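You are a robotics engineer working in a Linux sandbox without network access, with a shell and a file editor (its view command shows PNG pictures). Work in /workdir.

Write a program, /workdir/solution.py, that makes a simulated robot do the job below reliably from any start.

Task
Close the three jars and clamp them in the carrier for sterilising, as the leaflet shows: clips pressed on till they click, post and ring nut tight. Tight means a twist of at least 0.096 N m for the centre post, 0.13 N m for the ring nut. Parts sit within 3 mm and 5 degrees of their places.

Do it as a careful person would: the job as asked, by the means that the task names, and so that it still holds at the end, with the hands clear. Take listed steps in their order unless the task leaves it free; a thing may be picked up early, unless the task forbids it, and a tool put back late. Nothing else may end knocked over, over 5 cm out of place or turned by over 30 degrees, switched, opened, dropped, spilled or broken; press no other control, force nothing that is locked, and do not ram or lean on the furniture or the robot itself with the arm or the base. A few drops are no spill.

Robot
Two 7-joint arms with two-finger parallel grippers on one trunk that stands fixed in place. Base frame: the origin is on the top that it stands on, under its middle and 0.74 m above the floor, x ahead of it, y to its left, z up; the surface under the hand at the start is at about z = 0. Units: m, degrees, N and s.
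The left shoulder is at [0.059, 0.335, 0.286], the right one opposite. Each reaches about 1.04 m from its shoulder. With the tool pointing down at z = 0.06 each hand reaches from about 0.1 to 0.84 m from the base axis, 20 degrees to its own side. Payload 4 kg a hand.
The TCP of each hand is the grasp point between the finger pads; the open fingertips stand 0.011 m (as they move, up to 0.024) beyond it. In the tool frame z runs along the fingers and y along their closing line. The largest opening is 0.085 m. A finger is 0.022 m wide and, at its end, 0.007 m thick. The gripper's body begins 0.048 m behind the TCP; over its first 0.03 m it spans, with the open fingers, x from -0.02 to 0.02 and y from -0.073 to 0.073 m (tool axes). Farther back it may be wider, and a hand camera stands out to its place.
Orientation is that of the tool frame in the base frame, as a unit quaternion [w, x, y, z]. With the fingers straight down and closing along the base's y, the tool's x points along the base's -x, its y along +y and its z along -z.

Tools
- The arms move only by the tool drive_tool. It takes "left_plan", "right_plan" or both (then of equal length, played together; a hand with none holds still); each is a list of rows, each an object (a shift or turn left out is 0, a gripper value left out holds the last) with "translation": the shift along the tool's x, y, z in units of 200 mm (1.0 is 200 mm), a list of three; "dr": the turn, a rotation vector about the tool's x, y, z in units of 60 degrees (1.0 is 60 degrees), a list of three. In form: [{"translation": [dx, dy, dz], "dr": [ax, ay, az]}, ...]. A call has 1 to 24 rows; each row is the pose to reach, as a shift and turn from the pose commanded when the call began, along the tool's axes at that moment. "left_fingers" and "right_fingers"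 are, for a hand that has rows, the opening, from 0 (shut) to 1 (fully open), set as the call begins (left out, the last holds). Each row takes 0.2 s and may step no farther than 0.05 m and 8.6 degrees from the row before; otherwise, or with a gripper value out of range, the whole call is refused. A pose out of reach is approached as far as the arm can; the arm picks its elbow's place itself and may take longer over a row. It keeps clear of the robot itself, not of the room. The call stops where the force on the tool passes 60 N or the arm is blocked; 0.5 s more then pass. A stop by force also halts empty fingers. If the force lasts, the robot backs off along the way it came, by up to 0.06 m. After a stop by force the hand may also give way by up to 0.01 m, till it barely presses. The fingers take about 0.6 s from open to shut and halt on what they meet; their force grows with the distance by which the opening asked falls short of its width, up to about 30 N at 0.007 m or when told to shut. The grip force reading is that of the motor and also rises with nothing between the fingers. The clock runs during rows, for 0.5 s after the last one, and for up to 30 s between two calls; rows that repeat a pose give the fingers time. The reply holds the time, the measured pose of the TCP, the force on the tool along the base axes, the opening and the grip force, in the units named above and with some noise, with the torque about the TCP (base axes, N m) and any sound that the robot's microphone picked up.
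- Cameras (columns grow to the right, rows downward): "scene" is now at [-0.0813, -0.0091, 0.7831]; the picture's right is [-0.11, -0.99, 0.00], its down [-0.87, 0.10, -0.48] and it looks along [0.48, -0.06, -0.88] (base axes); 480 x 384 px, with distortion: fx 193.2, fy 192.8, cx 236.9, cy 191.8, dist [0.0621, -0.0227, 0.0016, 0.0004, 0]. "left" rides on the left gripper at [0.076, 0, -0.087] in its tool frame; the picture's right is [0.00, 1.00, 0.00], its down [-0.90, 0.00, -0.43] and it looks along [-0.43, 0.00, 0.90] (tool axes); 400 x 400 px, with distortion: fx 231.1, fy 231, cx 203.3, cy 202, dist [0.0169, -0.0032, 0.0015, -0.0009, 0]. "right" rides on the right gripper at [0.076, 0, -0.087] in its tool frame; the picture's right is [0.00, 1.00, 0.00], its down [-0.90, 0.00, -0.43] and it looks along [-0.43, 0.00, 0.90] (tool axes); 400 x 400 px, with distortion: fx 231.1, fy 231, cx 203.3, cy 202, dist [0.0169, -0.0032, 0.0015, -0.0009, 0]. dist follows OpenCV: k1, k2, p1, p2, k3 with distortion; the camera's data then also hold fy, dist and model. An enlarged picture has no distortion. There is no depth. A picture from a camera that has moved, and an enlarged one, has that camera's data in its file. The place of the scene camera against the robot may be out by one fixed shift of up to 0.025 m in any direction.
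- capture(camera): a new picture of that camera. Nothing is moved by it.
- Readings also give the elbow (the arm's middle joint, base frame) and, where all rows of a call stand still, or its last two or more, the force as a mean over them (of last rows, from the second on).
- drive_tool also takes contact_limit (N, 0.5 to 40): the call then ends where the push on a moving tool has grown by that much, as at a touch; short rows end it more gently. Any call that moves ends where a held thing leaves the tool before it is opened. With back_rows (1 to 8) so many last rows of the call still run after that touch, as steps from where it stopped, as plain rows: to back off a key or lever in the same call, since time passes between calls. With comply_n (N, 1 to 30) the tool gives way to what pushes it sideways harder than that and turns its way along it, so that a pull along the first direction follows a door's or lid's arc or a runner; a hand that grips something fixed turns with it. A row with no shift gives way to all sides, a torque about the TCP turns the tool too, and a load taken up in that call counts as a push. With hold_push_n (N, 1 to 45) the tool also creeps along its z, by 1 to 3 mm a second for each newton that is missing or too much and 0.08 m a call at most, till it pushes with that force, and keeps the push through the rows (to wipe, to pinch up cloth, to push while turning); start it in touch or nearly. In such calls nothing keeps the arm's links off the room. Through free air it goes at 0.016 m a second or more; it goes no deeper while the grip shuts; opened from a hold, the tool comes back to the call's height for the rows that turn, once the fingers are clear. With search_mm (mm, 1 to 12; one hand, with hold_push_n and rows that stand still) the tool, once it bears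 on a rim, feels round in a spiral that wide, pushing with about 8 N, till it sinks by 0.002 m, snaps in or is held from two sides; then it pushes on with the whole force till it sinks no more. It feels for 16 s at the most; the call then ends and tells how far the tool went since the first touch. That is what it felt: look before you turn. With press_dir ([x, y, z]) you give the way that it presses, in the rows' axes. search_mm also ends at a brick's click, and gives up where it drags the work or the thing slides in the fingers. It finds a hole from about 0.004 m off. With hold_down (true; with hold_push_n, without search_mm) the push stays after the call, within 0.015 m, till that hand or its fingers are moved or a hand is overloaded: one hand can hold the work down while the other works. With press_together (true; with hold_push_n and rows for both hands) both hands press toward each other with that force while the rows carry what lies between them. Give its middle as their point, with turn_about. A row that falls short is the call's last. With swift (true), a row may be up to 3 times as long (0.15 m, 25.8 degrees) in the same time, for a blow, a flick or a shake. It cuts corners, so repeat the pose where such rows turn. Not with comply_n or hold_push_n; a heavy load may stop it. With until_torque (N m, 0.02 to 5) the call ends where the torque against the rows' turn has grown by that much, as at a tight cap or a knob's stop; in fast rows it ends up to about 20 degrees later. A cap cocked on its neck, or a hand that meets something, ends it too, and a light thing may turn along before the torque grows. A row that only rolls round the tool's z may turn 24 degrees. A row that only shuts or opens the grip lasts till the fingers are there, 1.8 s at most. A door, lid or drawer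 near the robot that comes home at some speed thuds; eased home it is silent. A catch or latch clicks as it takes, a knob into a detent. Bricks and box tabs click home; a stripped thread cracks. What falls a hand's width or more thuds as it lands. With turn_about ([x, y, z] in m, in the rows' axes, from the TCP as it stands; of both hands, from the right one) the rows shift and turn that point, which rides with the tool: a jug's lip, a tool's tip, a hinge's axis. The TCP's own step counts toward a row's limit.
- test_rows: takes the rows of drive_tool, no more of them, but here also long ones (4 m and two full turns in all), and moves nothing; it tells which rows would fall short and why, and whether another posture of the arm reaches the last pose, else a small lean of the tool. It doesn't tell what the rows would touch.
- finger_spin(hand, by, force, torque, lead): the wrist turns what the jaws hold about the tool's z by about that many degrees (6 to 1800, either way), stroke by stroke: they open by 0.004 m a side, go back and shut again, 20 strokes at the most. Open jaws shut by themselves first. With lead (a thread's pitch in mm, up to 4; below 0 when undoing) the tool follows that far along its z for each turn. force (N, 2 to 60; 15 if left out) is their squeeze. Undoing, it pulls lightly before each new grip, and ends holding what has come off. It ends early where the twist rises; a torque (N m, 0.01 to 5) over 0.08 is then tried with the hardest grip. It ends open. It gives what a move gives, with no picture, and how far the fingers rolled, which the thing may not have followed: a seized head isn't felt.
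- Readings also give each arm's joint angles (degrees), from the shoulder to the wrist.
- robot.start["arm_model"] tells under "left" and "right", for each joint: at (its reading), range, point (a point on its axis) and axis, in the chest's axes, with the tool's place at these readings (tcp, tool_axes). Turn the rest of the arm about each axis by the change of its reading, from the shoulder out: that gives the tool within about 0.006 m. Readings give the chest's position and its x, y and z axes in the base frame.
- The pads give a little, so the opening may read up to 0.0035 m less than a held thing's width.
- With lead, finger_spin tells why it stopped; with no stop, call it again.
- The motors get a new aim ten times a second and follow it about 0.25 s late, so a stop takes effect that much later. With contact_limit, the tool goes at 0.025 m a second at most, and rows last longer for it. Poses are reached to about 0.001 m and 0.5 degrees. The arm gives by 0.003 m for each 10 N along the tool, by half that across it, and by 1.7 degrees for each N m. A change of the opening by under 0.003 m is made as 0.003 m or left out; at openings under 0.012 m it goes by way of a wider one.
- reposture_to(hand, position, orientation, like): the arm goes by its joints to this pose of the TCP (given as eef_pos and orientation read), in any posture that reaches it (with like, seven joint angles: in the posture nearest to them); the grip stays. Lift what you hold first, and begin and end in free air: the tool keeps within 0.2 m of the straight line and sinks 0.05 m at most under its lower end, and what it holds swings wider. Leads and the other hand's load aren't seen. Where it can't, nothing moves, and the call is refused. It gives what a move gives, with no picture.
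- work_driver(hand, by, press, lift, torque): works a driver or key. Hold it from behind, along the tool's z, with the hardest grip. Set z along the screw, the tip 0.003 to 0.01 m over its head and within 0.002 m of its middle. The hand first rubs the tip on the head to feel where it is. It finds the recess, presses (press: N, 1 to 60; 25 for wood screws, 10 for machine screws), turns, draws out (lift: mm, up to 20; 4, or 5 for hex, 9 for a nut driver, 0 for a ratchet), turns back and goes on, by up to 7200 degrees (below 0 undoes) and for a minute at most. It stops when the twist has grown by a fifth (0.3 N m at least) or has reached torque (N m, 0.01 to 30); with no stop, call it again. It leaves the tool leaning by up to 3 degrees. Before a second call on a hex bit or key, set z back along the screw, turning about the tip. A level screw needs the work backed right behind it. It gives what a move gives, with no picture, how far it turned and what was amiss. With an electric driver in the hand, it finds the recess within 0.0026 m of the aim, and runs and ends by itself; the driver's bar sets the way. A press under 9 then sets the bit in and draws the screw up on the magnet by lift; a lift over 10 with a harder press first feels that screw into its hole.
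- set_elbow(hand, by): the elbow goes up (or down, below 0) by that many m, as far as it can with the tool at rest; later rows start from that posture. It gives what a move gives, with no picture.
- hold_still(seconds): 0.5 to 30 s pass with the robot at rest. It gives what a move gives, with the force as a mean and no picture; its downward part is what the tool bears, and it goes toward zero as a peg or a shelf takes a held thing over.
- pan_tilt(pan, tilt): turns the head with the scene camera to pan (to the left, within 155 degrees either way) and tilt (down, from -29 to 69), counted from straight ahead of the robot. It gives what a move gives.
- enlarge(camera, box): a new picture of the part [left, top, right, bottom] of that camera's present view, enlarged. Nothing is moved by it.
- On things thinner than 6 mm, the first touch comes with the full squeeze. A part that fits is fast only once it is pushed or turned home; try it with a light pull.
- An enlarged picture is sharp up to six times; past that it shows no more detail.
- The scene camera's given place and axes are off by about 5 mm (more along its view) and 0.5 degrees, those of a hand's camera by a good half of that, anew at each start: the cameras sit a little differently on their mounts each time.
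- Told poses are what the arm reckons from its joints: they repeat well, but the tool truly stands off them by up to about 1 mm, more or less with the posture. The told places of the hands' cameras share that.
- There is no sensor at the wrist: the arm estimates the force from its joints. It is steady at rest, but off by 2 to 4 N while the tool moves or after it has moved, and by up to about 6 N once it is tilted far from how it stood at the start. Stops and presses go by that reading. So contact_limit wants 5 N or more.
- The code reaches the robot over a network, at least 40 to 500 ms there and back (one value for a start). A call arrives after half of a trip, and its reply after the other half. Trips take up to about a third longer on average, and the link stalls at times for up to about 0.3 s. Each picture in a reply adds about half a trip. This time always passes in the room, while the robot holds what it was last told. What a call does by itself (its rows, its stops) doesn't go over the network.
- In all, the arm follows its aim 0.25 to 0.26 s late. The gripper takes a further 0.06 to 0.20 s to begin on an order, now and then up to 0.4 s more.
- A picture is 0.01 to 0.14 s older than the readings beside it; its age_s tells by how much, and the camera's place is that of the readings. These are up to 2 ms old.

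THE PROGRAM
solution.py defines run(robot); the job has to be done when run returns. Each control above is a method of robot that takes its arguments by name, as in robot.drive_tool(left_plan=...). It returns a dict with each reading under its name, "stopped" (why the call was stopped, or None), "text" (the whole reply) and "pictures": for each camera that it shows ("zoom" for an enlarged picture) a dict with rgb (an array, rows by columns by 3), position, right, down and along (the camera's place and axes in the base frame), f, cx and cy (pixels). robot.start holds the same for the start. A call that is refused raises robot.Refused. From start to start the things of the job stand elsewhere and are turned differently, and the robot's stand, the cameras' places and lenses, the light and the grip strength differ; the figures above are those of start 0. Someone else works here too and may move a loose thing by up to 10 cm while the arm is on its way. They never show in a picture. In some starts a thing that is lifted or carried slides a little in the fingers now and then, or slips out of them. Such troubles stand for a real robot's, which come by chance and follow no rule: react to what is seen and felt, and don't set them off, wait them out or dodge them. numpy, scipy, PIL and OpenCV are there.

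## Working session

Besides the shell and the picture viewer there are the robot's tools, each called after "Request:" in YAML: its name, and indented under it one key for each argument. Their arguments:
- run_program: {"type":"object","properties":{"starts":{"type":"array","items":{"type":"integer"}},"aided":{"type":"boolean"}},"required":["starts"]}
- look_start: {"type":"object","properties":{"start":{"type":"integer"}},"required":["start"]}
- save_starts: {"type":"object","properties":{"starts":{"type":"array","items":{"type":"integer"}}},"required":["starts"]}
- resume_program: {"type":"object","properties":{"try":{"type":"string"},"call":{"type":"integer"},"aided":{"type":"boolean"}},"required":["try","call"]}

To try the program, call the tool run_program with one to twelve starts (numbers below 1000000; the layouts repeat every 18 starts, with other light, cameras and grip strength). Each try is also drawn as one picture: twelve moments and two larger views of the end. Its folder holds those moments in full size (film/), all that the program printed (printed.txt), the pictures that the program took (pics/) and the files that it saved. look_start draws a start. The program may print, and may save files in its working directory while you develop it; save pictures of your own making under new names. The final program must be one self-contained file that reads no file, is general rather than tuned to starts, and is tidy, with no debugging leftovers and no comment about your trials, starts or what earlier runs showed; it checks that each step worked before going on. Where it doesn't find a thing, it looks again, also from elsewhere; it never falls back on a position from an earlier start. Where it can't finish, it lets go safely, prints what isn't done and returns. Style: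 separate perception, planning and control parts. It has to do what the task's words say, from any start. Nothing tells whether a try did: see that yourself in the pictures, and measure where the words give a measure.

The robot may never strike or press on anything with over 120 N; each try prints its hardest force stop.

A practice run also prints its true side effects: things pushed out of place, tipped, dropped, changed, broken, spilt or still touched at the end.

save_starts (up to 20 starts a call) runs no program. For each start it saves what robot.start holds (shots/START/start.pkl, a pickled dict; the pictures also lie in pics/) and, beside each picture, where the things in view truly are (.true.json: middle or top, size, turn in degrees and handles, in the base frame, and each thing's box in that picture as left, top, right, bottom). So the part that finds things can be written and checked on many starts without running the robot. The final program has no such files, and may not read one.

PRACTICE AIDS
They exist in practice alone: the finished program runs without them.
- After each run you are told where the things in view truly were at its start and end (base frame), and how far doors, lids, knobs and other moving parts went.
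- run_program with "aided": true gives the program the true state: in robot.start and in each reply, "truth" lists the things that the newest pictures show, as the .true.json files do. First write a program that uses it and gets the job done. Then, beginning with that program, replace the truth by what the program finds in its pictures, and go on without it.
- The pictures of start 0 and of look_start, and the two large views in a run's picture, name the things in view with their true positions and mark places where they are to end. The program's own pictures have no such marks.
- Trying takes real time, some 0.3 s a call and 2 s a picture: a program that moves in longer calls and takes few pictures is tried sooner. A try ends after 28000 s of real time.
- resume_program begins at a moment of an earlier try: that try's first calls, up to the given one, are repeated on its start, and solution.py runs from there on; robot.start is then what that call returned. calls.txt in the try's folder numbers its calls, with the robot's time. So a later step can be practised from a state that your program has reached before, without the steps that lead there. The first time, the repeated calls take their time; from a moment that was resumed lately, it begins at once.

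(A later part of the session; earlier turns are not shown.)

```bash
cd /workdir && cat src/50_arm.py src/60_lookout.py
```

```text
# ======================================================================================
# Control: one arm
# ======================================================================================

def read_pose(position, orientation):
    pose = shift(position)
    pose[:3, :3] = Rotation.from_quat(np.roll(orientation, -1)).as_matrix()
    return pose


class Link:
    """The connection to the robot; it keeps the newest readings and counts the clicks that were heard."""

    def __init__(self, robot):
        self.robot, self.readings, self.at_rest, self.clicks = robot, robot.start, True, 0

    def call(self, name, **arguments):
        try:
            reply = getattr(self.robot, name)(**arguments)
        except self.robot.Refused as refusal:
            raise Unreachable(f"{name} was refused: {refusal}") from refusal
        self.clicks += "snap" in reply["text"]
        if "left_eef_pos" in reply:
            self.readings, self.at_rest = reply, name == "hold_still"
        return reply

    def settle(self):
        """Lets the arms come fully to rest, so that the readings stay true."""
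        if not self.at_rest:
            self.call("hold_still", seconds=0.5)


class Arm:
    """Moves one arm. aim is the pose last commanded, tool the pose last measured."""

    MAX_ROWS = 24

    def __init__(self, link, side):
        self.link, self.side, self.sign = link, side, 1 if side == "left" else -1
        start = link.robot.start
        chest = frame(start["chest position"], *start["chest axes"][1:])
        self.kinematics = Kinematics(start["arm_model"][side], chest)
        self.aim = self.tool
        self.load = Load(FULL_OPENING)
        self.camera = Camera(start["pictures"][side], self.tool)
        self.router, self.resting, self.rest_posture = None, False, self.posture

    def reading(self, name):
        return np.array(self.link.readings[f"{self.side}_{name}"])

    @property
    def tool(self):
        return read_pose(self.reading("eef_pos"), self.reading("orientation"))

    @property
    def posture(self):
        return self.reading("joint angles")

    @property
    def opening(self):
        return float(self.reading("opening"))

    def holds(self, width):
        """Whether the fingers press on something of about this width."""
        return -4.5 * MM < self.opening - width < 3 * MM and self.reading("gripper_force") > 8

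    def drive(self, poses, opening=None, **options):
        """Runs through poses as rows, till the arm is stopped or falls short, and returns the last reply."""
        for first in range(0, len(poses), self.MAX_ROWS):
            batch = poses[first:first + self.MAX_ROWS]
            options[f"{self.side}_plan"] = [
                {"translation": (carry(inverse(self.aim), pose[:3, 3]) / 0.2).tolist(),
                 "dr": (turn_vector(self.aim, pose) / 60).tolist()} for pose in batch]
            if opening is not None:
                options[f"{self.side}_fingers"] = float(np.clip(opening / FULL_OPENING, 0, 1))
            reply = self.link.call("drive_tool", **options)
            self.aim = batch[-1]
            distance, angle = gap(self.aim, self.tool)
            if reply["stopped"] or "hold_push_n" in options or distance > 4 * MM or angle > 2:
                self.aim = self.tool
                break
        return reply

    def move(self, pose, step=0.04, settle=0, **options):
        return self.drive(list(line(self.aim, pose, step)) + [pose] * settle, **options)

    def stay(self, rows=2, **options):
        return self.drive([self.aim] * rows, **options)

    def wind(self, point, angle, step, lead=0.0, **options):
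        """Turns the tool clockwise round the vertical through a point, by step a row, sinking by lead a turn."""
        angles = np.linspace(0, angle, int(np.ceil(abs(angle) / step)) + 1)[1:]
        poses = [lifted(turned_about(self.aim, point, -Z, turned), -lead * turned / 360) for turned in angles]
        return self.drive(poses, **options)

    def spin(self, angle, lead, **options):
        """Spins a round thing between the fingers; returns the angle and whether its twist ended that."""
        reply = self.link.call("finger_spin", hand=self.side, by=angle, force=20, lead=np.sign(angle) * lead / MM,
                               **options)
        self.aim = self.tool
        return reply["fingers rolled"], bool(reply["stopped"])

    def swing(self, posture):
        """Goes to a posture by the joints, in stretches short enough to be taken as planned. Tells if it got there."""
        start = self.posture
        count = int(np.abs((posture - start) * [1, 1, 1, 1, 1, 1, 0.25]).max() / 35) + 1
        for between in np.linspace(start, posture, count + 1)[1:]:
            pose = self.kinematics.forward(between[None])[0][0]
            quaternion = np.roll(Rotation.from_matrix(pose[:3, :3]).as_quat(), 1)
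            try:
                reply = self.link.call("reposture_to", hand=self.side, position=pose[:3, 3].tolist(),
                                       orientation=quaternion.tolist(), like=between.tolist())
            except Unreachable:
                self.router.refused.append(between)
                return False
            self.aim = self.tool if reply["stopped"] else pose
            if reply["stopped"]:
                self.router.refused.append(between)
                raise Setback(f"the {self.side} arm was stopped: {reply['stopped']}")
            if np.abs(self.posture - between).max() > 20:
                return False
        return True

    def glide(self, path):
        """Goes along a path of poses, as long as the rest of it stays free. Tells if it got to the end."""
        while len(path):
            path = self.router.paced(path)
            rows = self.router.sure_rows(path)
            if rows and (stopped := self.drive(path[:rows])["stopped"]):
                raise Setback(f"the {self.side} arm was stopped: {stopped}")
            if not rows or gap(self.aim, path[:rows][-1])[0] > 6 * MM:
                return False
            path = path[rows:]
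        return True

    def travel(self, plan):
        """Follows the route that plan gives, and asks for a new one where the arm does not move as foreseen."""
        for _ in range(4):
            route = plan()
            if not route:
                break
            if all(self.swing(where) if how == "joints" else self.glide(where) for how, where in route):
                return
        raise Unreachable(f"there is no free way for the {self.side} arm")

    def go(self, *legs, patience=Router.PATIENCE):
        """Goes to the first pose, in a posture from which the others can be reached in turn."""
        self.travel(lambda: self.router.route(legs, self.load, patience))

    def sidestep(self, pose):
        """Goes straight to a pose nearby if the way is free, and tells if it did."""
        path = line(self.aim, pose)
        return self.router.straight(self.posture, path, self.load) is not None and self.glide(path)

    def true_up(self, pose):
        """Takes out the small error with which the arm has come to rest."""
        self.link.settle()
        distance, angle = gap(pose, self.tool)
        if distance > 0.9 * MM or angle > 0.8:
            self.aim = self.tool
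            self.move(pose, settle=1)

    def set_opening(self, opening):
        self.stay(1, opening=opening)
        self.load = Load(opening)

    def close_on(self, width):
        """Closes the fingers on something of this width, and tells whether they hold it."""
        self.stay(1, opening=max(width - 0.015, 0))
        return self.holds(width)

    def shoot(self, target, radius):
        """A picture of a ball round a point, from where the hand is."""
        self.link.settle()
        reply = self.link.call("enlarge", camera=self.side, box=self.camera.window(self.tool, target, radius))
        return Picture(reply["pictures"]["zoom"], self.camera, self.tool, hand_solids(self.opening))

    def view(self, target, radius, height, **wishes):
        """Brings the camera to a good place for a picture of a ball round a point, and takes it."""
        poses = list(itertools.islice(view_poses(self, target, radius, height, **wishes), 6))
        ways = list(itertools.product((self.router.by_rows, self.router.by_joints), poses))
        self.travel(lambda: next(filter(None, (way([pose], self.load) for way, pose in ways)), None))
        return self.shoot(target, radius)


class Crew:
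    """The two arms. One works while the other rests out of its way."""

    RESTS = {"left": shift(0.08, 0.42, 0.33) @ turn(Z, 150) @ DOWN,
             "right": shift(0.17, -0.26, 0.44) @ turn(Z, 180) @ DOWN}
    ROUND_THE_BACK = [(-165, 65, -90, 45, 30, 70, 130), (-165, 50, 25, 40, 0, 25, 100),
                      (-165, -6, 25, 55, 0, 25, 100), (-35, -16, 135, 48, 0, 25, 100)]
    OVER_THE_TOP = [(-10, -80, 100, 25, 0, 40, 100), (-5, -75, 0, 25, 0, 90, 100), (-5, -25, -12, 100, 0, 90, 100)]

    def __init__(self, link, board):
        self.arms = [Arm(link, side) for side in self.RESTS]
        self.space = Workspace(self.arms, board)
        for arm in self.arms:
            arm.router = Router(arm, self.space)

    def at_work(self):
        return min(self.arms, key=lambda arm: arm.resting)

    def send_to_rest(self, arm):
        if not arm.resting:
            arm.go(self.space.board @ self.RESTS[arm.side], patience=Router.LONG_PATIENCE)
            arm.resting, arm.rest_posture = True, arm.posture

    def call_on(self, arm):
        """Has the other arm make way."""
        for other in self.arms:
            if other is not arm:
                self.send_to_rest(other)
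        arm.resting = False
        return arm

    def bring_in(self, arm):
        """Brings an arm from beyond the side wall into the booth; one whose shoulder leans back is half way there."""
        self.call_on(arm)
        for posture in self.ROUND_THE_BACK * bool(arm.posture[1] > 0) + self.OVER_THE_TOP:
            arm.travel(functools.partial(arm.router.into_posture, np.array(posture, float), arm.load))


# ======================================================================================
# Control: looking for the parts
# ======================================================================================

WIDE_REACHES = (4 * MM, 3 * MM, 2 * MM, 1 * MM, 0.6 * MM, 0.4 * MM)
LOW_LEVEL = 0.8 * BOARD_TOP
PROOF, LIKENESS = 0.72, 0.55
CLOSE, FAR = 0.255, 0.32


def overviews(link, target):
    """Pictures of the table for which no arm is moved: from the head, if it has a camera, and from the hands."""
    head = "head pan, tilt" in link.readings
    for name, pan in [("scene", None)] * head + [("left", None), ("right", None)] + [("scene", 20), ("scene", -20)] * head:
        if pan:
            link.call("pan_tilt", pan=pan, tilt=60)
        camera = Camera(link.call("capture", camera=name)["pictures"][name])
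        reply = link.call("enlarge", camera=name, box=camera.window(np.eye(4), target, 0.46))
        yield Picture(reply["pictures"]["zoom"], camera)


def find_board(link):
    """Roughly where the board lies, judged by the carrier on it."""
    places, best = grid(ticks(0.2, 0.6, PATCH), ticks(-0.32, 0.24, PATCH), (BOARD_TOP,)), (0, None)
    for picture in overviews(link, places.mean(0)):
        best = max([best] + sightings(CARRIER, Scan([picture], 4 * MM), places), key=lambda sighting: sighting[0])
        if best[0] > 0.38:
            break
    if best[0] < 0.3:
        raise Setback("the carrier is not to be seen")
    return shift(best[1][:3, 3] - CARRIER_ON_BOARD[:3, 3])


def patches_round(point, reach, levels):
    across = ticks(-reach, reach, PATCH)
    return grid(point[0] + across, point[1] + across, levels)


def slide_axes(tool):
    """Axes in which a load slips: y is the closing line, and z leads down between the pads."""
    closing = tool[:3, 1]
    return frame(tool[:3, 3], closing, closing[2] * closing - Z)


def slips(tool, pose):
    """Poses into which a load may have slipped: down between the pads, or turned about their closing line."""
    return ([shift(depth * MM * slide_axes(tool)[:3, 2]) @ pose for depth in (5, 10, 15, 20)]
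            + [turned_about(pose, tool[:3, 3], tool[:3, 1], angle) for angle in (-24, -12, 12, 24)])


class Lookout:
    """Finds the parts with the hands' cameras and keeps their poses up to date."""

    TILES = [(0.19, 0.093), (0, 0.093), (-0.19, 0.093), (-0.19, 0.28), (0, 0.28), (0.19, 0.28)]
    FALSE_LEADS = 2

    def __init__(self, crew):
        self.crew, self.space = crew, crew.space
        self.carrier, self.carrier_checked = Part(CARRIER, self.space.board @ CARRIER_ON_BOARD), False
        self.carrier.fitted = self.carrier.lost = True
        self.space.parts.append(self.carrier)
        self.last_seen, self.inspected = {}, []

    def arm_for(self, point):
        return self.crew.call_on(self.space.arms_for(point)[0])

    def views(self, arm, target, radius, height, count, yaws=itertools.repeat(range(0, 360, 30))):
        """Pictures of a ball from directions far apart, as many of them as the arm can take."""
        pictures = []
        for _, choice in zip(range(count), yaws):
            used = [unit(picture.pose[:3, 3] - target) for picture in pictures[-2:]]
            with contextlib.suppress(Setback):
                pictures.append(arm.view(target, radius, height, direction_cost=apart_from(used), yaws=choice))
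        return pictures

    def blockers(self, point, without=()):
        """The solids of the parts that may hide a point."""
        return [solid for part in self.space.parts if not (part.lost or part in without)
                and norm(part.middle() - point) < part.kind.radius + 0.1 for solid in part.placed(part.kind.opaque)]

    def fit(self, part, pictures, ties, guess=None, **options):
        guess = part.pose if guess is None else guess
        return Fit(part.kind, guess, pictures, ties, blockers=self.blockers(part.middle(), [part]), **options)

    def find_carrier(self, arm):
        """Finds the carrier near where it was. If it has clearly moved, what is fitted to it has gone along."""
        was = self.carrier.pose
        pictures = self.views(arm, was[:3, 3], 0.16, FAR, 2)
        for _, pose in sightings(CARRIER, Scan(pictures, 3 * MM), patches_round(was[:3, 3], 0.12, (BOARD_TOP,)))[:3]:
            pose = pose @ turn(Z, 120 * round(turn_vector(pose, was)[2] / 120))
            fit = Fit(CARRIER, pose, pictures, STANDING, WIDE_REACHES)
            if fit.score > 0.2:
                distance, angle = gap(was, fit.pose)
                for part in self.space.parts:
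                    if part.fitted and (distance > 3 * MM or angle > 5):
                        part.pose = fit.pose @ inverse(was) @ part.pose
                self.carrier.lost, self.carrier_checked = False, True
                return
        raise Setback("the carrier is not to be seen")

    def calibrate(self, arm):
        """Finds how the hand's camera truly sits, from views of the carrier from all sides."""
        if self.carrier.lost:
            self.find_carrier(arm)
        yaws = [[arm.sign * yaw + change for change in (0, 30, -30)] for yaw in (0, 90, 180, 270)]
        pictures = self.views(arm, self.carrier.middle(), 0.105, CLOSE, 4, yaws)
        ties = leeway((5, 5, 0.01), (0.01, 0.01, 5))
        fit = Fit(CARRIER, self.carrier.pose, pictures, ties, WIDE_REACHES, calibrate=True)
        if fit.score < 0.3:
            arm.camera.error, self.carrier.lost = np.eye(4), True
            raise Setback("the carrier does not show clearly")
        self.carrier.pose, self.carrier_checked = fit.pose, False

    def tiles(self, arm):
        """Pictures that cover the arm's half of the table."""
        pictures = []
        for x, y in self.TILES:
            target = carry(self.space.board, (x, arm.sign * y, 0.015))
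            pictures += self.views(arm, target, 0.15, FAR, 1, [range(0, 360, 90)])
        if not pictures:
            raise Setback(f"the {arm.side} camera gets no view of the table")
        arm.camera.cast = colour_cast(pictures, self.space.board)
        return pictures

    def table_patches(self):
        return carry(self.space.board, grid(ticks(-0.24, 0.32, PATCH), ticks(-0.4, 0.4, PATCH), (LOW_LEVEL,)))

    def survey(self):
        """Measures the table and finds every part on it."""
        arms = sorted(self.crew.arms, key=lambda arm: norm(arm.tool[:2, 3] - self.carrier.pose[:2, 3]))
        persist(self.find_carrier, arms[0])
        self.space.furnish(self.carrier.pose @ inverse(CARRIER_ON_BOARD))
        if not self.space.in_booth(arms[1].tool[:3, 3]):
            persist(self.crew.bring_in, arms[1])
        pictures = []
        for arm in arms:
            persist(self.calibrate, persist(self.crew.call_on, arm))
            pictures += persist(self.tiles, arm)
        self.space.furnish(Fit(BOARD, self.carrier.pose @ inverse(CARRIER_ON_BOARD), pictures, STANDING).pose)
        with contextlib.suppress(Setback):
            self.comb(pictures, self.table_patches(), 14)

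    def missing(self, kind):
        return STOCK[kind] - sum(part.kind is kind and not part.lost for part in self.space.parts)

    def vacant(self, kind, pose):
        """Whether a part could lie at a pose: in the booth, and not inside something else."""
        points, middle = carry(pose, kind.outline), carry(pose, kind.middle)
        room = np.minimum(nearest(self.space.solids() + self.space.columns, points), self.space.furniture_room(points))
        return (self.space.in_booth(middle) and (room < -1.5 * MM).mean() < 0.15
                and all(norm(part.middle() - middle) > 0.012 for part in self.space.loose(*STOCK)))

    def comb(self, pictures, places, visits):
        """Looks for the missing parts: where pictures from afar seem to show them, then at the likeliest places."""
        leads = self.follow_leads(Scan(pictures, 2.5 * MM), places)
        places = [place for place in places if self.space.in_booth(place) and self.space.furniture_room(place) > 0.01]
        for kind in filter(self.missing, STOCK):
            for place in sorted(places, key=lambda place: -self.promise(kind, place, leads[kind]))[:visits]:
                if self.missing(kind):
                    self.inspect(kind, place)

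    def comb_table(self):
        if any(map(self.missing, STOCK)):
            arms = self.space.arms_for(self.carrier.middle())
            pictures = [picture for arm in arms for picture in self.tiles(self.crew.call_on(arm))]
            self.comb(pictures, self.table_patches(), 14)

    def follow_leads(self, scan, places):
        """Examines the likeliest sightings of the missing parts from close by; returns all sightings of each kind."""
        leads, queues, nominees = {}, {}, []

        def nominate(kind):
            pose = next(queues[kind], None)
            if pose is not None:
                nominees.append(Part(kind, pose))
                self.space.parts.append(nominees[-1])
                scan.blank(nominees[-1])

        for part in self.space.standing():
            scan.blank(part)
        for kind in filter(self.missing, STOCK):
            leads[kind] = sightings(kind, scan, places)
            poses = filter(functools.partial(self.vacant, kind), (pose for _, pose in leads[kind]))
            queues[kind] = itertools.islice(poses, self.missing(kind) + self.FALSE_LEADS)
            for _ in range(self.missing(kind)):
                nominate(kind)
        while nominees:
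            hand = self.crew.at_work().tool[:3, 3]
            part = min(nominees, key=lambda part: norm(part.middle() - hand)
                       + self.space.arms_for(part.middle())[0].resting)
            nominees.remove(part)
            if not self.examine(part):
                nominate(part.kind)
        return leads

    def promise(self, kind, place, leads):
        """How likely a part lies round a place: by the sightings there, by where it or its like was, by past visits."""
        ratings = [rating for rating, pose in leads if norm((carry(pose, kind.middle) - place)[:2]) < 0.6 * PATCH]
        hints = [self.last_seen[kind]] if kind in self.last_seen else [part.middle() for part in self.space.loose(kind)]
        visits = sum(norm(place - other) < PATCH / 2 for other in self.inspected)
        return max(ratings, default=0.1) - min((norm((hint - place)[:2]) for hint in hints), default=0) - 0.3 * visits

    def inspect(self, kind, place):
        """Searches one patch from close by, also for a part that leans or lies on something."""
        self.inspected.append(place)
        levels = [2, 9, 16, 23] + [88, 95, 102] * any(
            part.fitted and part.kind is JAR and norm((part.middle() - place)[:2]) < PATCH for part in self.space.parts)
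        pictures = self.close_views(place + 0.015 * Z, PATCH)
        scan = Scan(pictures, 2 * MM)
        for part in self.space.loose(*STOCK):
            scan.blank(part)
        found = sightings(kind, scan, grid(place[:1], place[1:2], np.array(levels) * MM), (0, 13, 26))
        for pose in itertools.islice(filter(functools.partial(self.vacant, kind), (pose for _, pose in found)), 2):
            part = Part(kind, pose)
            fit = self.identify(part, pictures)
            if clarity(fit) > LIKENESS and self.missing(kind):
                self.space.parts.append(Part(kind, fit.pose))
                self.examine(self.space.parts[-1])

    def close_views(self, point, radius):
        for arm in self.space.arms_for(point):
            with contextlib.suppress(Setback):
                pictures = self.views(self.crew.call_on(arm), point, radius, CLOSE, 3)
                if len(pictures) > 1:
                    return pictures
        return []

    def identify(self, part, pictures):
        point = np.r_[part.middle()[:2], max(part.foot(), 0.012 if part.kind is SEAL else 0.005)]
        return best_fit(part.kind, point, pictures, self.blockers(point, [part]))

    def examine(self, part):
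        """Measures a part anew from close by, and tells whether it is there; if not, it is struck off."""
        kind, pictures = part.kind, self.close_views(part.middle(), part.kind.radius + 0.015)
        fit = self.identify(part, pictures) if pictures else None
        others = [other for other in self.space.standing([part]) if other.kind is kind]
        if not fit or clarity(fit) < PROOF or any(coincide(kind, other.pose, fit.pose) for other in others):
            self.space.parts.remove(part)
            return False
        part.pose, part.lost = self.space.settled(kind, fit.pose), False
        on_sticks = kind is SEAL and part.tilt() < 1 and abs(part.foot() - BOARD_TOP - STICK_HEIGHT) < 1 * MM
        if on_sticks and all(norm(sticks.middle() - part.middle()) > 0.04 for sticks in self.space.loose(STICKS)):
            self.space.parts.append(Part(STICKS, part.pose))
        return True

    def find_again(self, kind):
        """Looks for the lost parts where they were, round there, then all over the table; one of a kind is needed."""
        if self.carrier.lost:
            self.find_carrier(self.arm_for(self.carrier.middle()))
        lost = [part for part in self.space.parts if part.lost]
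        for part in lost:
            part.pose = self.space.landing(part.kind, part.pose)
        gone = [part for part in lost if not self.examine(part)]
        for part in gone:
            if self.missing(part.kind):
                self.last_seen[part.kind] = point = np.r_[part.middle()[:2], 0.015]
                pictures = self.views(self.arm_for(point), point, 0.15, FAR, 2)
                self.comb(pictures, patches_round(point, 0.12, (LOW_LEVEL,)), 6)
        if gone or not self.space.loose(kind):
            self.comb_table()
        if not self.space.loose(kind):
            raise Setback(f"no {kind.name} is to be seen")

    def doubt(self, point):
        """Has the loose parts round a point looked for again."""
        for part in self.space.loose(*STOCK):
            part.lost = norm(part.middle() - point) < 0.16

    def glance(self, part, picture):
        """Fits a part to one picture; returns the fit and the part's pose, whose height one picture does not tell."""
        fit = self.fit(part, [picture], NUDGED)
        return fit, lifted(fit.pose, part.pose[2, 3] - fit.pose[2, 3])

    def confirm(self, arm, part):
        """Checks, from where the hand is, that a part still lies where it did, and brings its pose up to date."""
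        fit, pose = self.glance(part, arm.shoot(part.middle(), part.kind.radius + 0.01))
        distance, angle = gap(part.pose, pose)
        if clarity(fit) < LIKENESS or distance > 4 * MM or angle > 5:
            part.lost = True
            raise Setback(f"the {part.kind.name} is not where it was")
        part.pose = pose

    def sight(self, arm, part):
        """Measures a part of the assembly from where the hand is, or from a little aside where the load hides it.

        If it does not show, the carrier is in doubt.
        """
        here, checked, self.carrier_checked = arm.aim, self.carrier_checked, False
        for aside in (0, 0.025, -0.025):
            if not aside or arm.sidestep(lifted(here @ shift(0, aside, 0), 0.01)):
                arm.load.part.pose = arm.tool @ arm.load.hold
                fit, pose = self.glance(part, arm.shoot(part.middle(), part.kind.radius + 0.005))
                if aside:
                    arm.move(here)
                if fit.score > 0.25 and fit.support > 40:
                    part.pose = pose
                    return
        if not checked:
            self.carrier.lost = True
            raise Setback("the carrier is not where it was")

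    def fit_load(self, arm, picture, guess):
        return self.fit(arm.load.part, [picture], leeway((1.5, 0.3, 10), (1, 6, 1), slide_axes(arm.tool)), guess)

    def measure_hold(self, arm, part, width):
        """Measures a part that the fingers have closed on, while its support still tells its height and lean."""
        picture = arm.shoot(part.middle(), part.kind.radius + 0.01)
        part.pose, part.held = self.glance(part, picture)[1], True
        arm.load = Load(width, part, inverse(arm.tool) @ part.pose, part.pose)
        fit = self.fit_load(arm, picture, part.pose)
        arm.load.seen, arm.load.clarity = inverse(arm.tool) @ fit.pose, clarity(fit)

    def follow_hold(self, arm):
        """Where the load has clearly moved in the picture, moves its hold by as much."""
        load, part = arm.load, arm.load.part
        picture = arm.shoot(part.middle(), part.kind.radius + 0.015)
        still = self.fit(part, [picture], leeway(0.1, 0.1), arm.tool @ load.seen, reaches=Fit.REACHES[-1:])
        slid = self.fit_load(arm, picture, still.guess)
        if clarity(slid) < 0.75 * load.clarity:
            others = [self.fit_load(arm, picture, guess) for guess in slips(arm.tool, still.guess)]
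            slid = max(slid, *others, key=clarity)
        if clarity(slid) > max(1.2 * clarity(still), LIKENESS):
            seen = inverse(arm.tool) @ slid.pose
            arm.load = load.slid(seen)
            part.pose = arm.tool @ arm.load.hold

    def shows_in_place(self, part, pictures):
        fit = self.fit(part, pictures, leeway(4, 6))
        distance, angle = gap(part.pose, fit.pose)
        return fit.score > 0.4 and distance < 5 * MM and angle < 3.5

    def check_seat(self, part):
        """Makes sure that a part just let go lies as it should; in doubt, it is looked at from all sides."""
        ball = part.middle(), part.kind.radius + 0.01
        if not (self.shows_in_place(part, [self.crew.at_work().shoot(*ball)])
                or self.shows_in_place(part, self.close_views(*ball))):
            raise Setback(f"the {part.kind.name} does not lie as it should")
```

```bash
cd /workdir && cat src/70_handler.py src/80_job.py src/90_run.py
```

```text
# ======================================================================================
# Control: picking and placing
# ======================================================================================

TOUCH = 6.0


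class Handler:
    """Takes parts up and sets them down."""

    PROBES = [0 * X] + [radius * MM * heading(angle + 30 * ring) for ring, radius in enumerate((1.1, 2.2))
                        for angle in (0, 180, 60, 240, 120, 300)]

    def __init__(self, crew, lookout):
        self.crew, self.space, self.lookout = crew, crew.space, lookout

    def pick(self, move):
        """Takes the part of a move and lifts it a little."""
        arm, part, grip = self.crew.call_on(move.arm), move.part, move.grip
        arm.set_opening(grip.opening)
        arm.go(*move.way)
        self.lookout.confirm(arm, part)
        try:
            self.close_in(arm, part, grip)
        except Setback:
            self.let_go(arm, grip.opening)
            raise
        self.lookout.measure_hold(arm, part, grip.width)
        arm.move(lifted(arm.aim, 0.025), step=0.008)
        self.check_hold(arm)

    def close_in(self, arm, part, grip):
        tool = part.pose @ grip.approach
        reply = arm.drive(polyline([arm.aim, backed_off(tool, 0.8 * BACK_OFF), tool], step=0.01), contact_limit=8)
        if reply["stopped"] and gap(arm.tool, tool)[0] > 2 * MM:
            self.lookout.doubt(tool[:3, 3])
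            raise Setback(f"the hand met something on its way to the {part.kind.name}")
        arm.true_up(tool)
        if part.kind is SEAL and nearest(self.space.ground, carry(tool, arm.load.corners)).min() < 1.5 * MM:
            arm.move(lifted(tool, -4 * MM), step=1 * MM, contact_limit=TOUCH)
        if not arm.close_on(grip.width):
            part.lost = True
            raise Setback(f"the fingers did not close on the {part.kind.name}")
        part.pose = tool @ inverse(grip.pose)

    @staticmethod
    def feel_hold(arm):
        part = arm.load.part
        part.pose = arm.tool @ arm.load.hold
        if not arm.holds(arm.load.opening):
            raise Setback(f"the {part.kind.name} has slipped out")

    def check_hold(self, arm):
        """Makes sure that the load is still in the fingers, and follows it where it has slid."""
        self.feel_hold(arm)
        self.lookout.follow_hold(arm)

    def carry_to(self, arm, goals, seat=None):
        """Brings the load above the first goal at which it can be set down, and returns that goal."""
        for goal in goals:
            with contextlib.suppress(Unreachable):
                arm.go(*way_down(goal, inverse(arm.load.hold), seat))
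                self.check_hold(arm)
                return goal
        raise Setback(f"there is no free way with the {arm.load.part.kind.name}")

    def lower(self, arm, goal, force=TOUCH):
        """Lowers the load onto a goal till it touches, and returns by how much it stays above."""
        tool = goal @ inverse(arm.load.hold)
        touched = arm.move(lifted(tool, -8 * MM), step=3 * MM, contact_limit=force)["stopped"]
        self.feel_hold(arm)
        height = arm.tool[2, 3] - tool[2, 3]
        if not touched and height < -4 * MM:
            raise Setback(f"the {arm.load.part.kind.name} finds nothing to rest on")
        return height

    @staticmethod
    def let_go(arm, opening):
        if arm.load.part:
            arm.load.part.held = False
        arm.set_opening(opening)
        arm.move(backed_off(arm.aim), step=0.015)

    def set_down(self, arm, goals):
        """Sets the load down, to be looked at again as it has come to rest."""
        part, goal = arm.load.part, self.carry_to(arm, goals)
        if self.lower(arm, goal) > 8 * MM:
            self.lookout.doubt(goal[:3, 3])
        self.let_go(arm, min(arm.load.opening + 0.02, FULL_OPENING))
        part.lost = True

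    def line_up(self, move):
        """Brings the load just over its seat, by pictures of both, and returns the pose in which it is to end."""
        arm, seat = move.arm, move.seat
        self.carry_to(arm, move.goals, seat)
        self.lookout.sight(arm, seat.support())
        goal = seat.nearest_pose(arm.load.part.pose)
        above = lifted(goal, seat.rise + 4 * MM)
        arm.move(above @ inverse(arm.load.hold), step=0.008, settle=1)
        self.check_hold(arm)
        distance, angle = gap(inverse(arm.load.hold), move.grip.pose)
        if distance > 8 * MM or angle > 10:
            raise Setback(f"the {seat.kind.name} has slid too far in the fingers")
        arm.true_up(above @ inverse(arm.load.hold))
        return goal

    def insert(self, arm, goal, slack):
        """Lowers the lined-up load to within slack of a goal, and returns by how much it stays above.

        Where it catches, it is tried a little to each side.
        """
        above = arm.aim
        for offset in self.PROBES:
            if offset.any():
                arm.drive([above, shift(offset) @ above])
            if (height := self.lower(arm, shift(offset) @ goal)) < slack:
                return height
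        raise Setback(f"the {arm.load.part.kind.name} does not go down")

    def press(self, part, grips, force):
        """Bears on a part with the fingertips, set as in one of some grips; returns by how much they stay above."""
        for arm in self.space.arms_for(part.middle()):
            for grip in sorted(grips, key=lambda grip: gap(arm.aim, part.pose @ grip.pose)[1]):
                tool = part.pose @ grip.pose
                with contextlib.suppress(Unreachable):
                    self.crew.call_on(arm).set_opening(grip.width)
                    arm.go(above := lifted(tool, 0.013), tool)
                    arm.true_up(above)
                    arm.stay(7, hold_push_n=force)
                    height = arm.tool[2, 3] - tool[2, 3]
                    self.let_go(arm, grip.width + 4 * MM)
                    return height
        raise Unreachable(f"no hand gets over the {part.kind.name}")

    def clear_hand(self, arm):
        """After a setback: puts what the hand still holds back where it came from, or else down where it is."""
        load = arm.load
        if not load.part:
            return
        if arm.holds(load.opening):
            with contextlib.suppress(Setback):
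                arm.move(lifted(arm.aim, 0.03), step=0.01, contact_limit=20)
                self.check_hold(arm)
                return self.set_down(arm, [load.origin])
        if arm.holds(load.opening):
            arm.move(lifted(arm.aim, -arm.aim[2, 3]), step=0.01, contact_limit=TOUCH)
        load.part.pose, load.part.held, load.part.lost = arm.tool @ load.hold, False, True
        arm.set_opening(min(load.opening + 0.012, FULL_OPENING))
        tools = arm.aim[None]
        if arm.load.lowest(tools)[0] < self.space.clutter() + 0.01 or self.space.hand_room(tools, arm.load)[0] < 0.025:
            arm.move(backed_off(arm.aim), step=0.015, contact_limit=10)


# ======================================================================================
# Control: the job
# ======================================================================================

POST_TORQUE, NUT_TORQUE = 0.18, 0.3
THREAD_PITCH, POST_THREAD, NUT_THREAD = 1.25 * MM, 5 * MM, 7.5 * MM
SEAL_PUSHES, CLIP_PUSHES = (15, 30), (15, 25, 35, 45)


class Fitter:
    """Fits a part that hangs lined up over its seat, each kind in its own way, and makes sure that it is home."""

    def __init__(self, handler):
        self.handler, self.lookout = handler, handler.lookout

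    def fit(self, move):
        arm, part, seat = move.arm, move.part, move.seat
        goal = self.handler.line_up(move)
        ways = {POST: self.screw_post, JAR: self.slip_on, SEAL: self.roll_seal, LID: self.seat_lid,
                CLIP: self.press_clip, HOLDER: self.slip_on, NUT: self.screw_nut}
        ways[part.kind](arm, goal)
        self.handler.let_go(arm, move.grip.opening)
        part.pose, part.fitted = goal, True
        try:
            if part.kind is SEAL:
                self.press_seal(part)
            if part.kind in (JAR, SEAL, HOLDER):
                self.lookout.check_seat(part)
        except Setback:
            part.fitted, part.lost = False, True
            raise
        seat.part = part

    def slip_on(self, arm, goal):
        self.handler.insert(arm, goal, 3 * MM)

    def roll_seal(self, arm, goal):
        way = way_in(SEAL, goal) @ inverse(arm.load.hold)
        arm.move(way[0], step=5 * MM)
        if arm.drive(polyline(way, step=2.5 * MM, angle=2.5), contact_limit=20)["stopped"]:
            raise Setback("the seal catches on the jar's neck")

    def press_seal(self, seal):
        """A seal clings to the neck and stays askew, so the fingertips press it down twice, crosswise."""
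        for push in SEAL_PUSHES:
            if max(self.handler.press(seal, grips, push) for grips in SEAL_PRESSES) < 2 * MM:
                return
        raise Setback("the seal does not go down")

    def seat_lid(self, arm, goal):
        if self.handler.insert(arm, goal, 5 * MM) > 1.5 * MM and self.handler.lower(arm, goal, 15) > 3 * MM:
            raise Setback("the lid does not come down on its seal")

    def press_clip(self, arm, goal):
        clicks = arm.link.clicks
        self.handler.insert(arm, goal, 6 * MM)
        for push in CLIP_PUSHES:
            if arm.link.clicks == clicks:
                arm.stay(6, hold_push_n=push)
        if arm.link.clicks == clicks:
            raise Setback("the clip does not click")

    def start_thread(self, arm, goal, thread):
        """Sets the load on its stud, with the tool along it."""
        self.handler.insert(arm, goal, thread + 4 * MM)
        load, tool = arm.load, arm.aim
        if pitch(tool) > 1.5 or norm(load.hold[:2, 3]) > 2 * MM:
            arm.stay(1, opening=load.opening + 0.012)
            arm.move(frame(np.r_[load.part.pose[:2, 3], tool[2, 3]], tool[:3, 1], -Z), step=2 * MM, settle=1)
            arm.load = Load(load.opening, load.part, inverse(arm.tool) @ load.part.pose, load.origin)

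    @staticmethod
    def tighten(stroke, thread):
        """Makes strokes, telling each how far there is still to turn, till the twist ends three in a row.

        Returns the angle, and whether that came at the thread's end.
        """
        turned, stops, full = 0, 0, 360 * thread / THREAD_PITCH
        while stops < 3 and turned < full + 720:
            angle, stopped = stroke(0 if stops else full - turned)
            turned += max(angle, 5)
            stops = stops + 1 if stopped and angle < 10 else int(stopped)
        return turned, stops == 3 and turned > full - 540

    def screw_post(self, arm, goal):
        self.start_thread(arm, goal, POST_THREAD)
        turned, tight = self.tighten(lambda _: arm.spin(720, THREAD_PITCH, torque=POST_TORQUE), POST_THREAD)
        if not tight:
            while turned > -360 and not arm.holds(arm.load.opening):
                turned -= max(abs(arm.spin(-720, THREAD_PITCH)[0]), 90)
            arm.close_on(arm.load.opening)
            raise Setback("the post does not screw down")

    @staticmethod
    def turn_nut(arm, axis, angle, step, torque):
        """Takes a fresh hold of the nut's ring, half a turn back if the wrist needs that, and turns it by up to angle.

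        Returns how far it turned, and whether the twist ended that.
        """
        way = np.sign(angle)
        if arm.kinematics.roll_room(arm.posture, way) < 100:
            arm.stay(1, opening=0.05)
            arm.wind(axis, -180 * way, 7.5)
        else:
            arm.stay(1, opening=0.016)
        if not arm.close_on(arm.load.opening):
            raise Setback("the fingers did not close on the nut's ring")
        before, angle = arm.tool, way * np.clip(arm.kinematics.roll_room(arm.posture, way) - 15, 30, abs(angle))
        stopped = arm.wind(axis, angle, step, THREAD_PITCH, until_torque=torque)["stopped"]
        return gap(before, arm.tool)[1], bool(stopped)

    def screw_nut(self, arm, goal):
        """Runs the nut down in long strokes, and does the last half turn slowly, so that its twist is felt in time."""
        def stroke(left):
            if left > 210:
                return self.turn_nut(arm, axis, min(left - 170, 170), 7.1, 1.5 * NUT_TORQUE)
            return self.turn_nut(arm, axis, 54, 2.25, NUT_TORQUE)

        self.start_thread(arm, goal, NUT_THREAD)
        axis = arm.load.part.pose[:3, 3]
        turned, tight = self.tighten(stroke, NUT_THREAD)
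        if not tight:
            while turned > -180:
                turned -= max(self.turn_nut(arm, axis, -170, 7.1, 1.0)[0], 30)
            raise Setback("the nut does not screw down")


class Job:
    """Fills the seats one after the other, and recovers from what goes wrong."""

    MOVES, DEAD_ENDS = 12, 3

    def __init__(self, robot):
        self.link = Link(robot)
        self.crew = Crew(self.link, find_board(self.link))
        self.lookout, self.planner = Lookout(self.crew), Planner(self.crew.space)
        self.handler = Handler(self.crew, self.lookout)
        self.fitter, self.seats = Fitter(self.handler), assembly(self.lookout.carrier)

    def next_move(self, seat):
        """Plans a move; where there is none, the parts in question are marked to be measured anew."""
        self.lookout.find_again(seat.kind)
        try:
            return self.planner.next_move(seat)
        except Unreachable:
            for part in self.crew.space.loose(seat.kind):
                part.lost = True
            raise

    def make(self, move):
        try:
            self.handler.pick(move)
            if move.seat:
                self.fitter.fit(move)
            else:
                self.handler.set_down(move.arm, move.goals)
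        except Setback as setback:
            print(f"Setback: {setback}.")
            self.planner.shun(move)
            self.handler.clear_hand(move.arm)

    def fill(self, seat):
        for _ in range(self.MOVES):
            self.make(persist(self.next_move, seat, tries=self.DEAD_ENDS))
            if seat.part:
                return
        raise Setback(f"the {seat.kind.name} could not be fitted")

    def do(self):
        self.lookout.survey()
        for seat in self.seats:
            self.fill(seat)

    def wind_up(self):
        """Leaves both hands empty and out of the way."""
        for arm in self.crew.arms:
            with contextlib.suppress(Setback):
                self.handler.clear_hand(arm)
                self.crew.send_to_rest(arm)

    def undone(self):
        return [seat.kind.name for seat in self.seats if not seat.part]


def run(robot):
    try:
        job = Job(robot)
    except Setback as setback:
        print(f"Nothing is done: {setback}.")
        return
    try:
        job.do()
    except Exception as trouble:
        print(f"Giving up: {trouble}.")
    job.wind_up()
    print(f"Not fitted: {', '.join(job.undone())}." if job.undone() else "The jars are closed and clamped.")
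```

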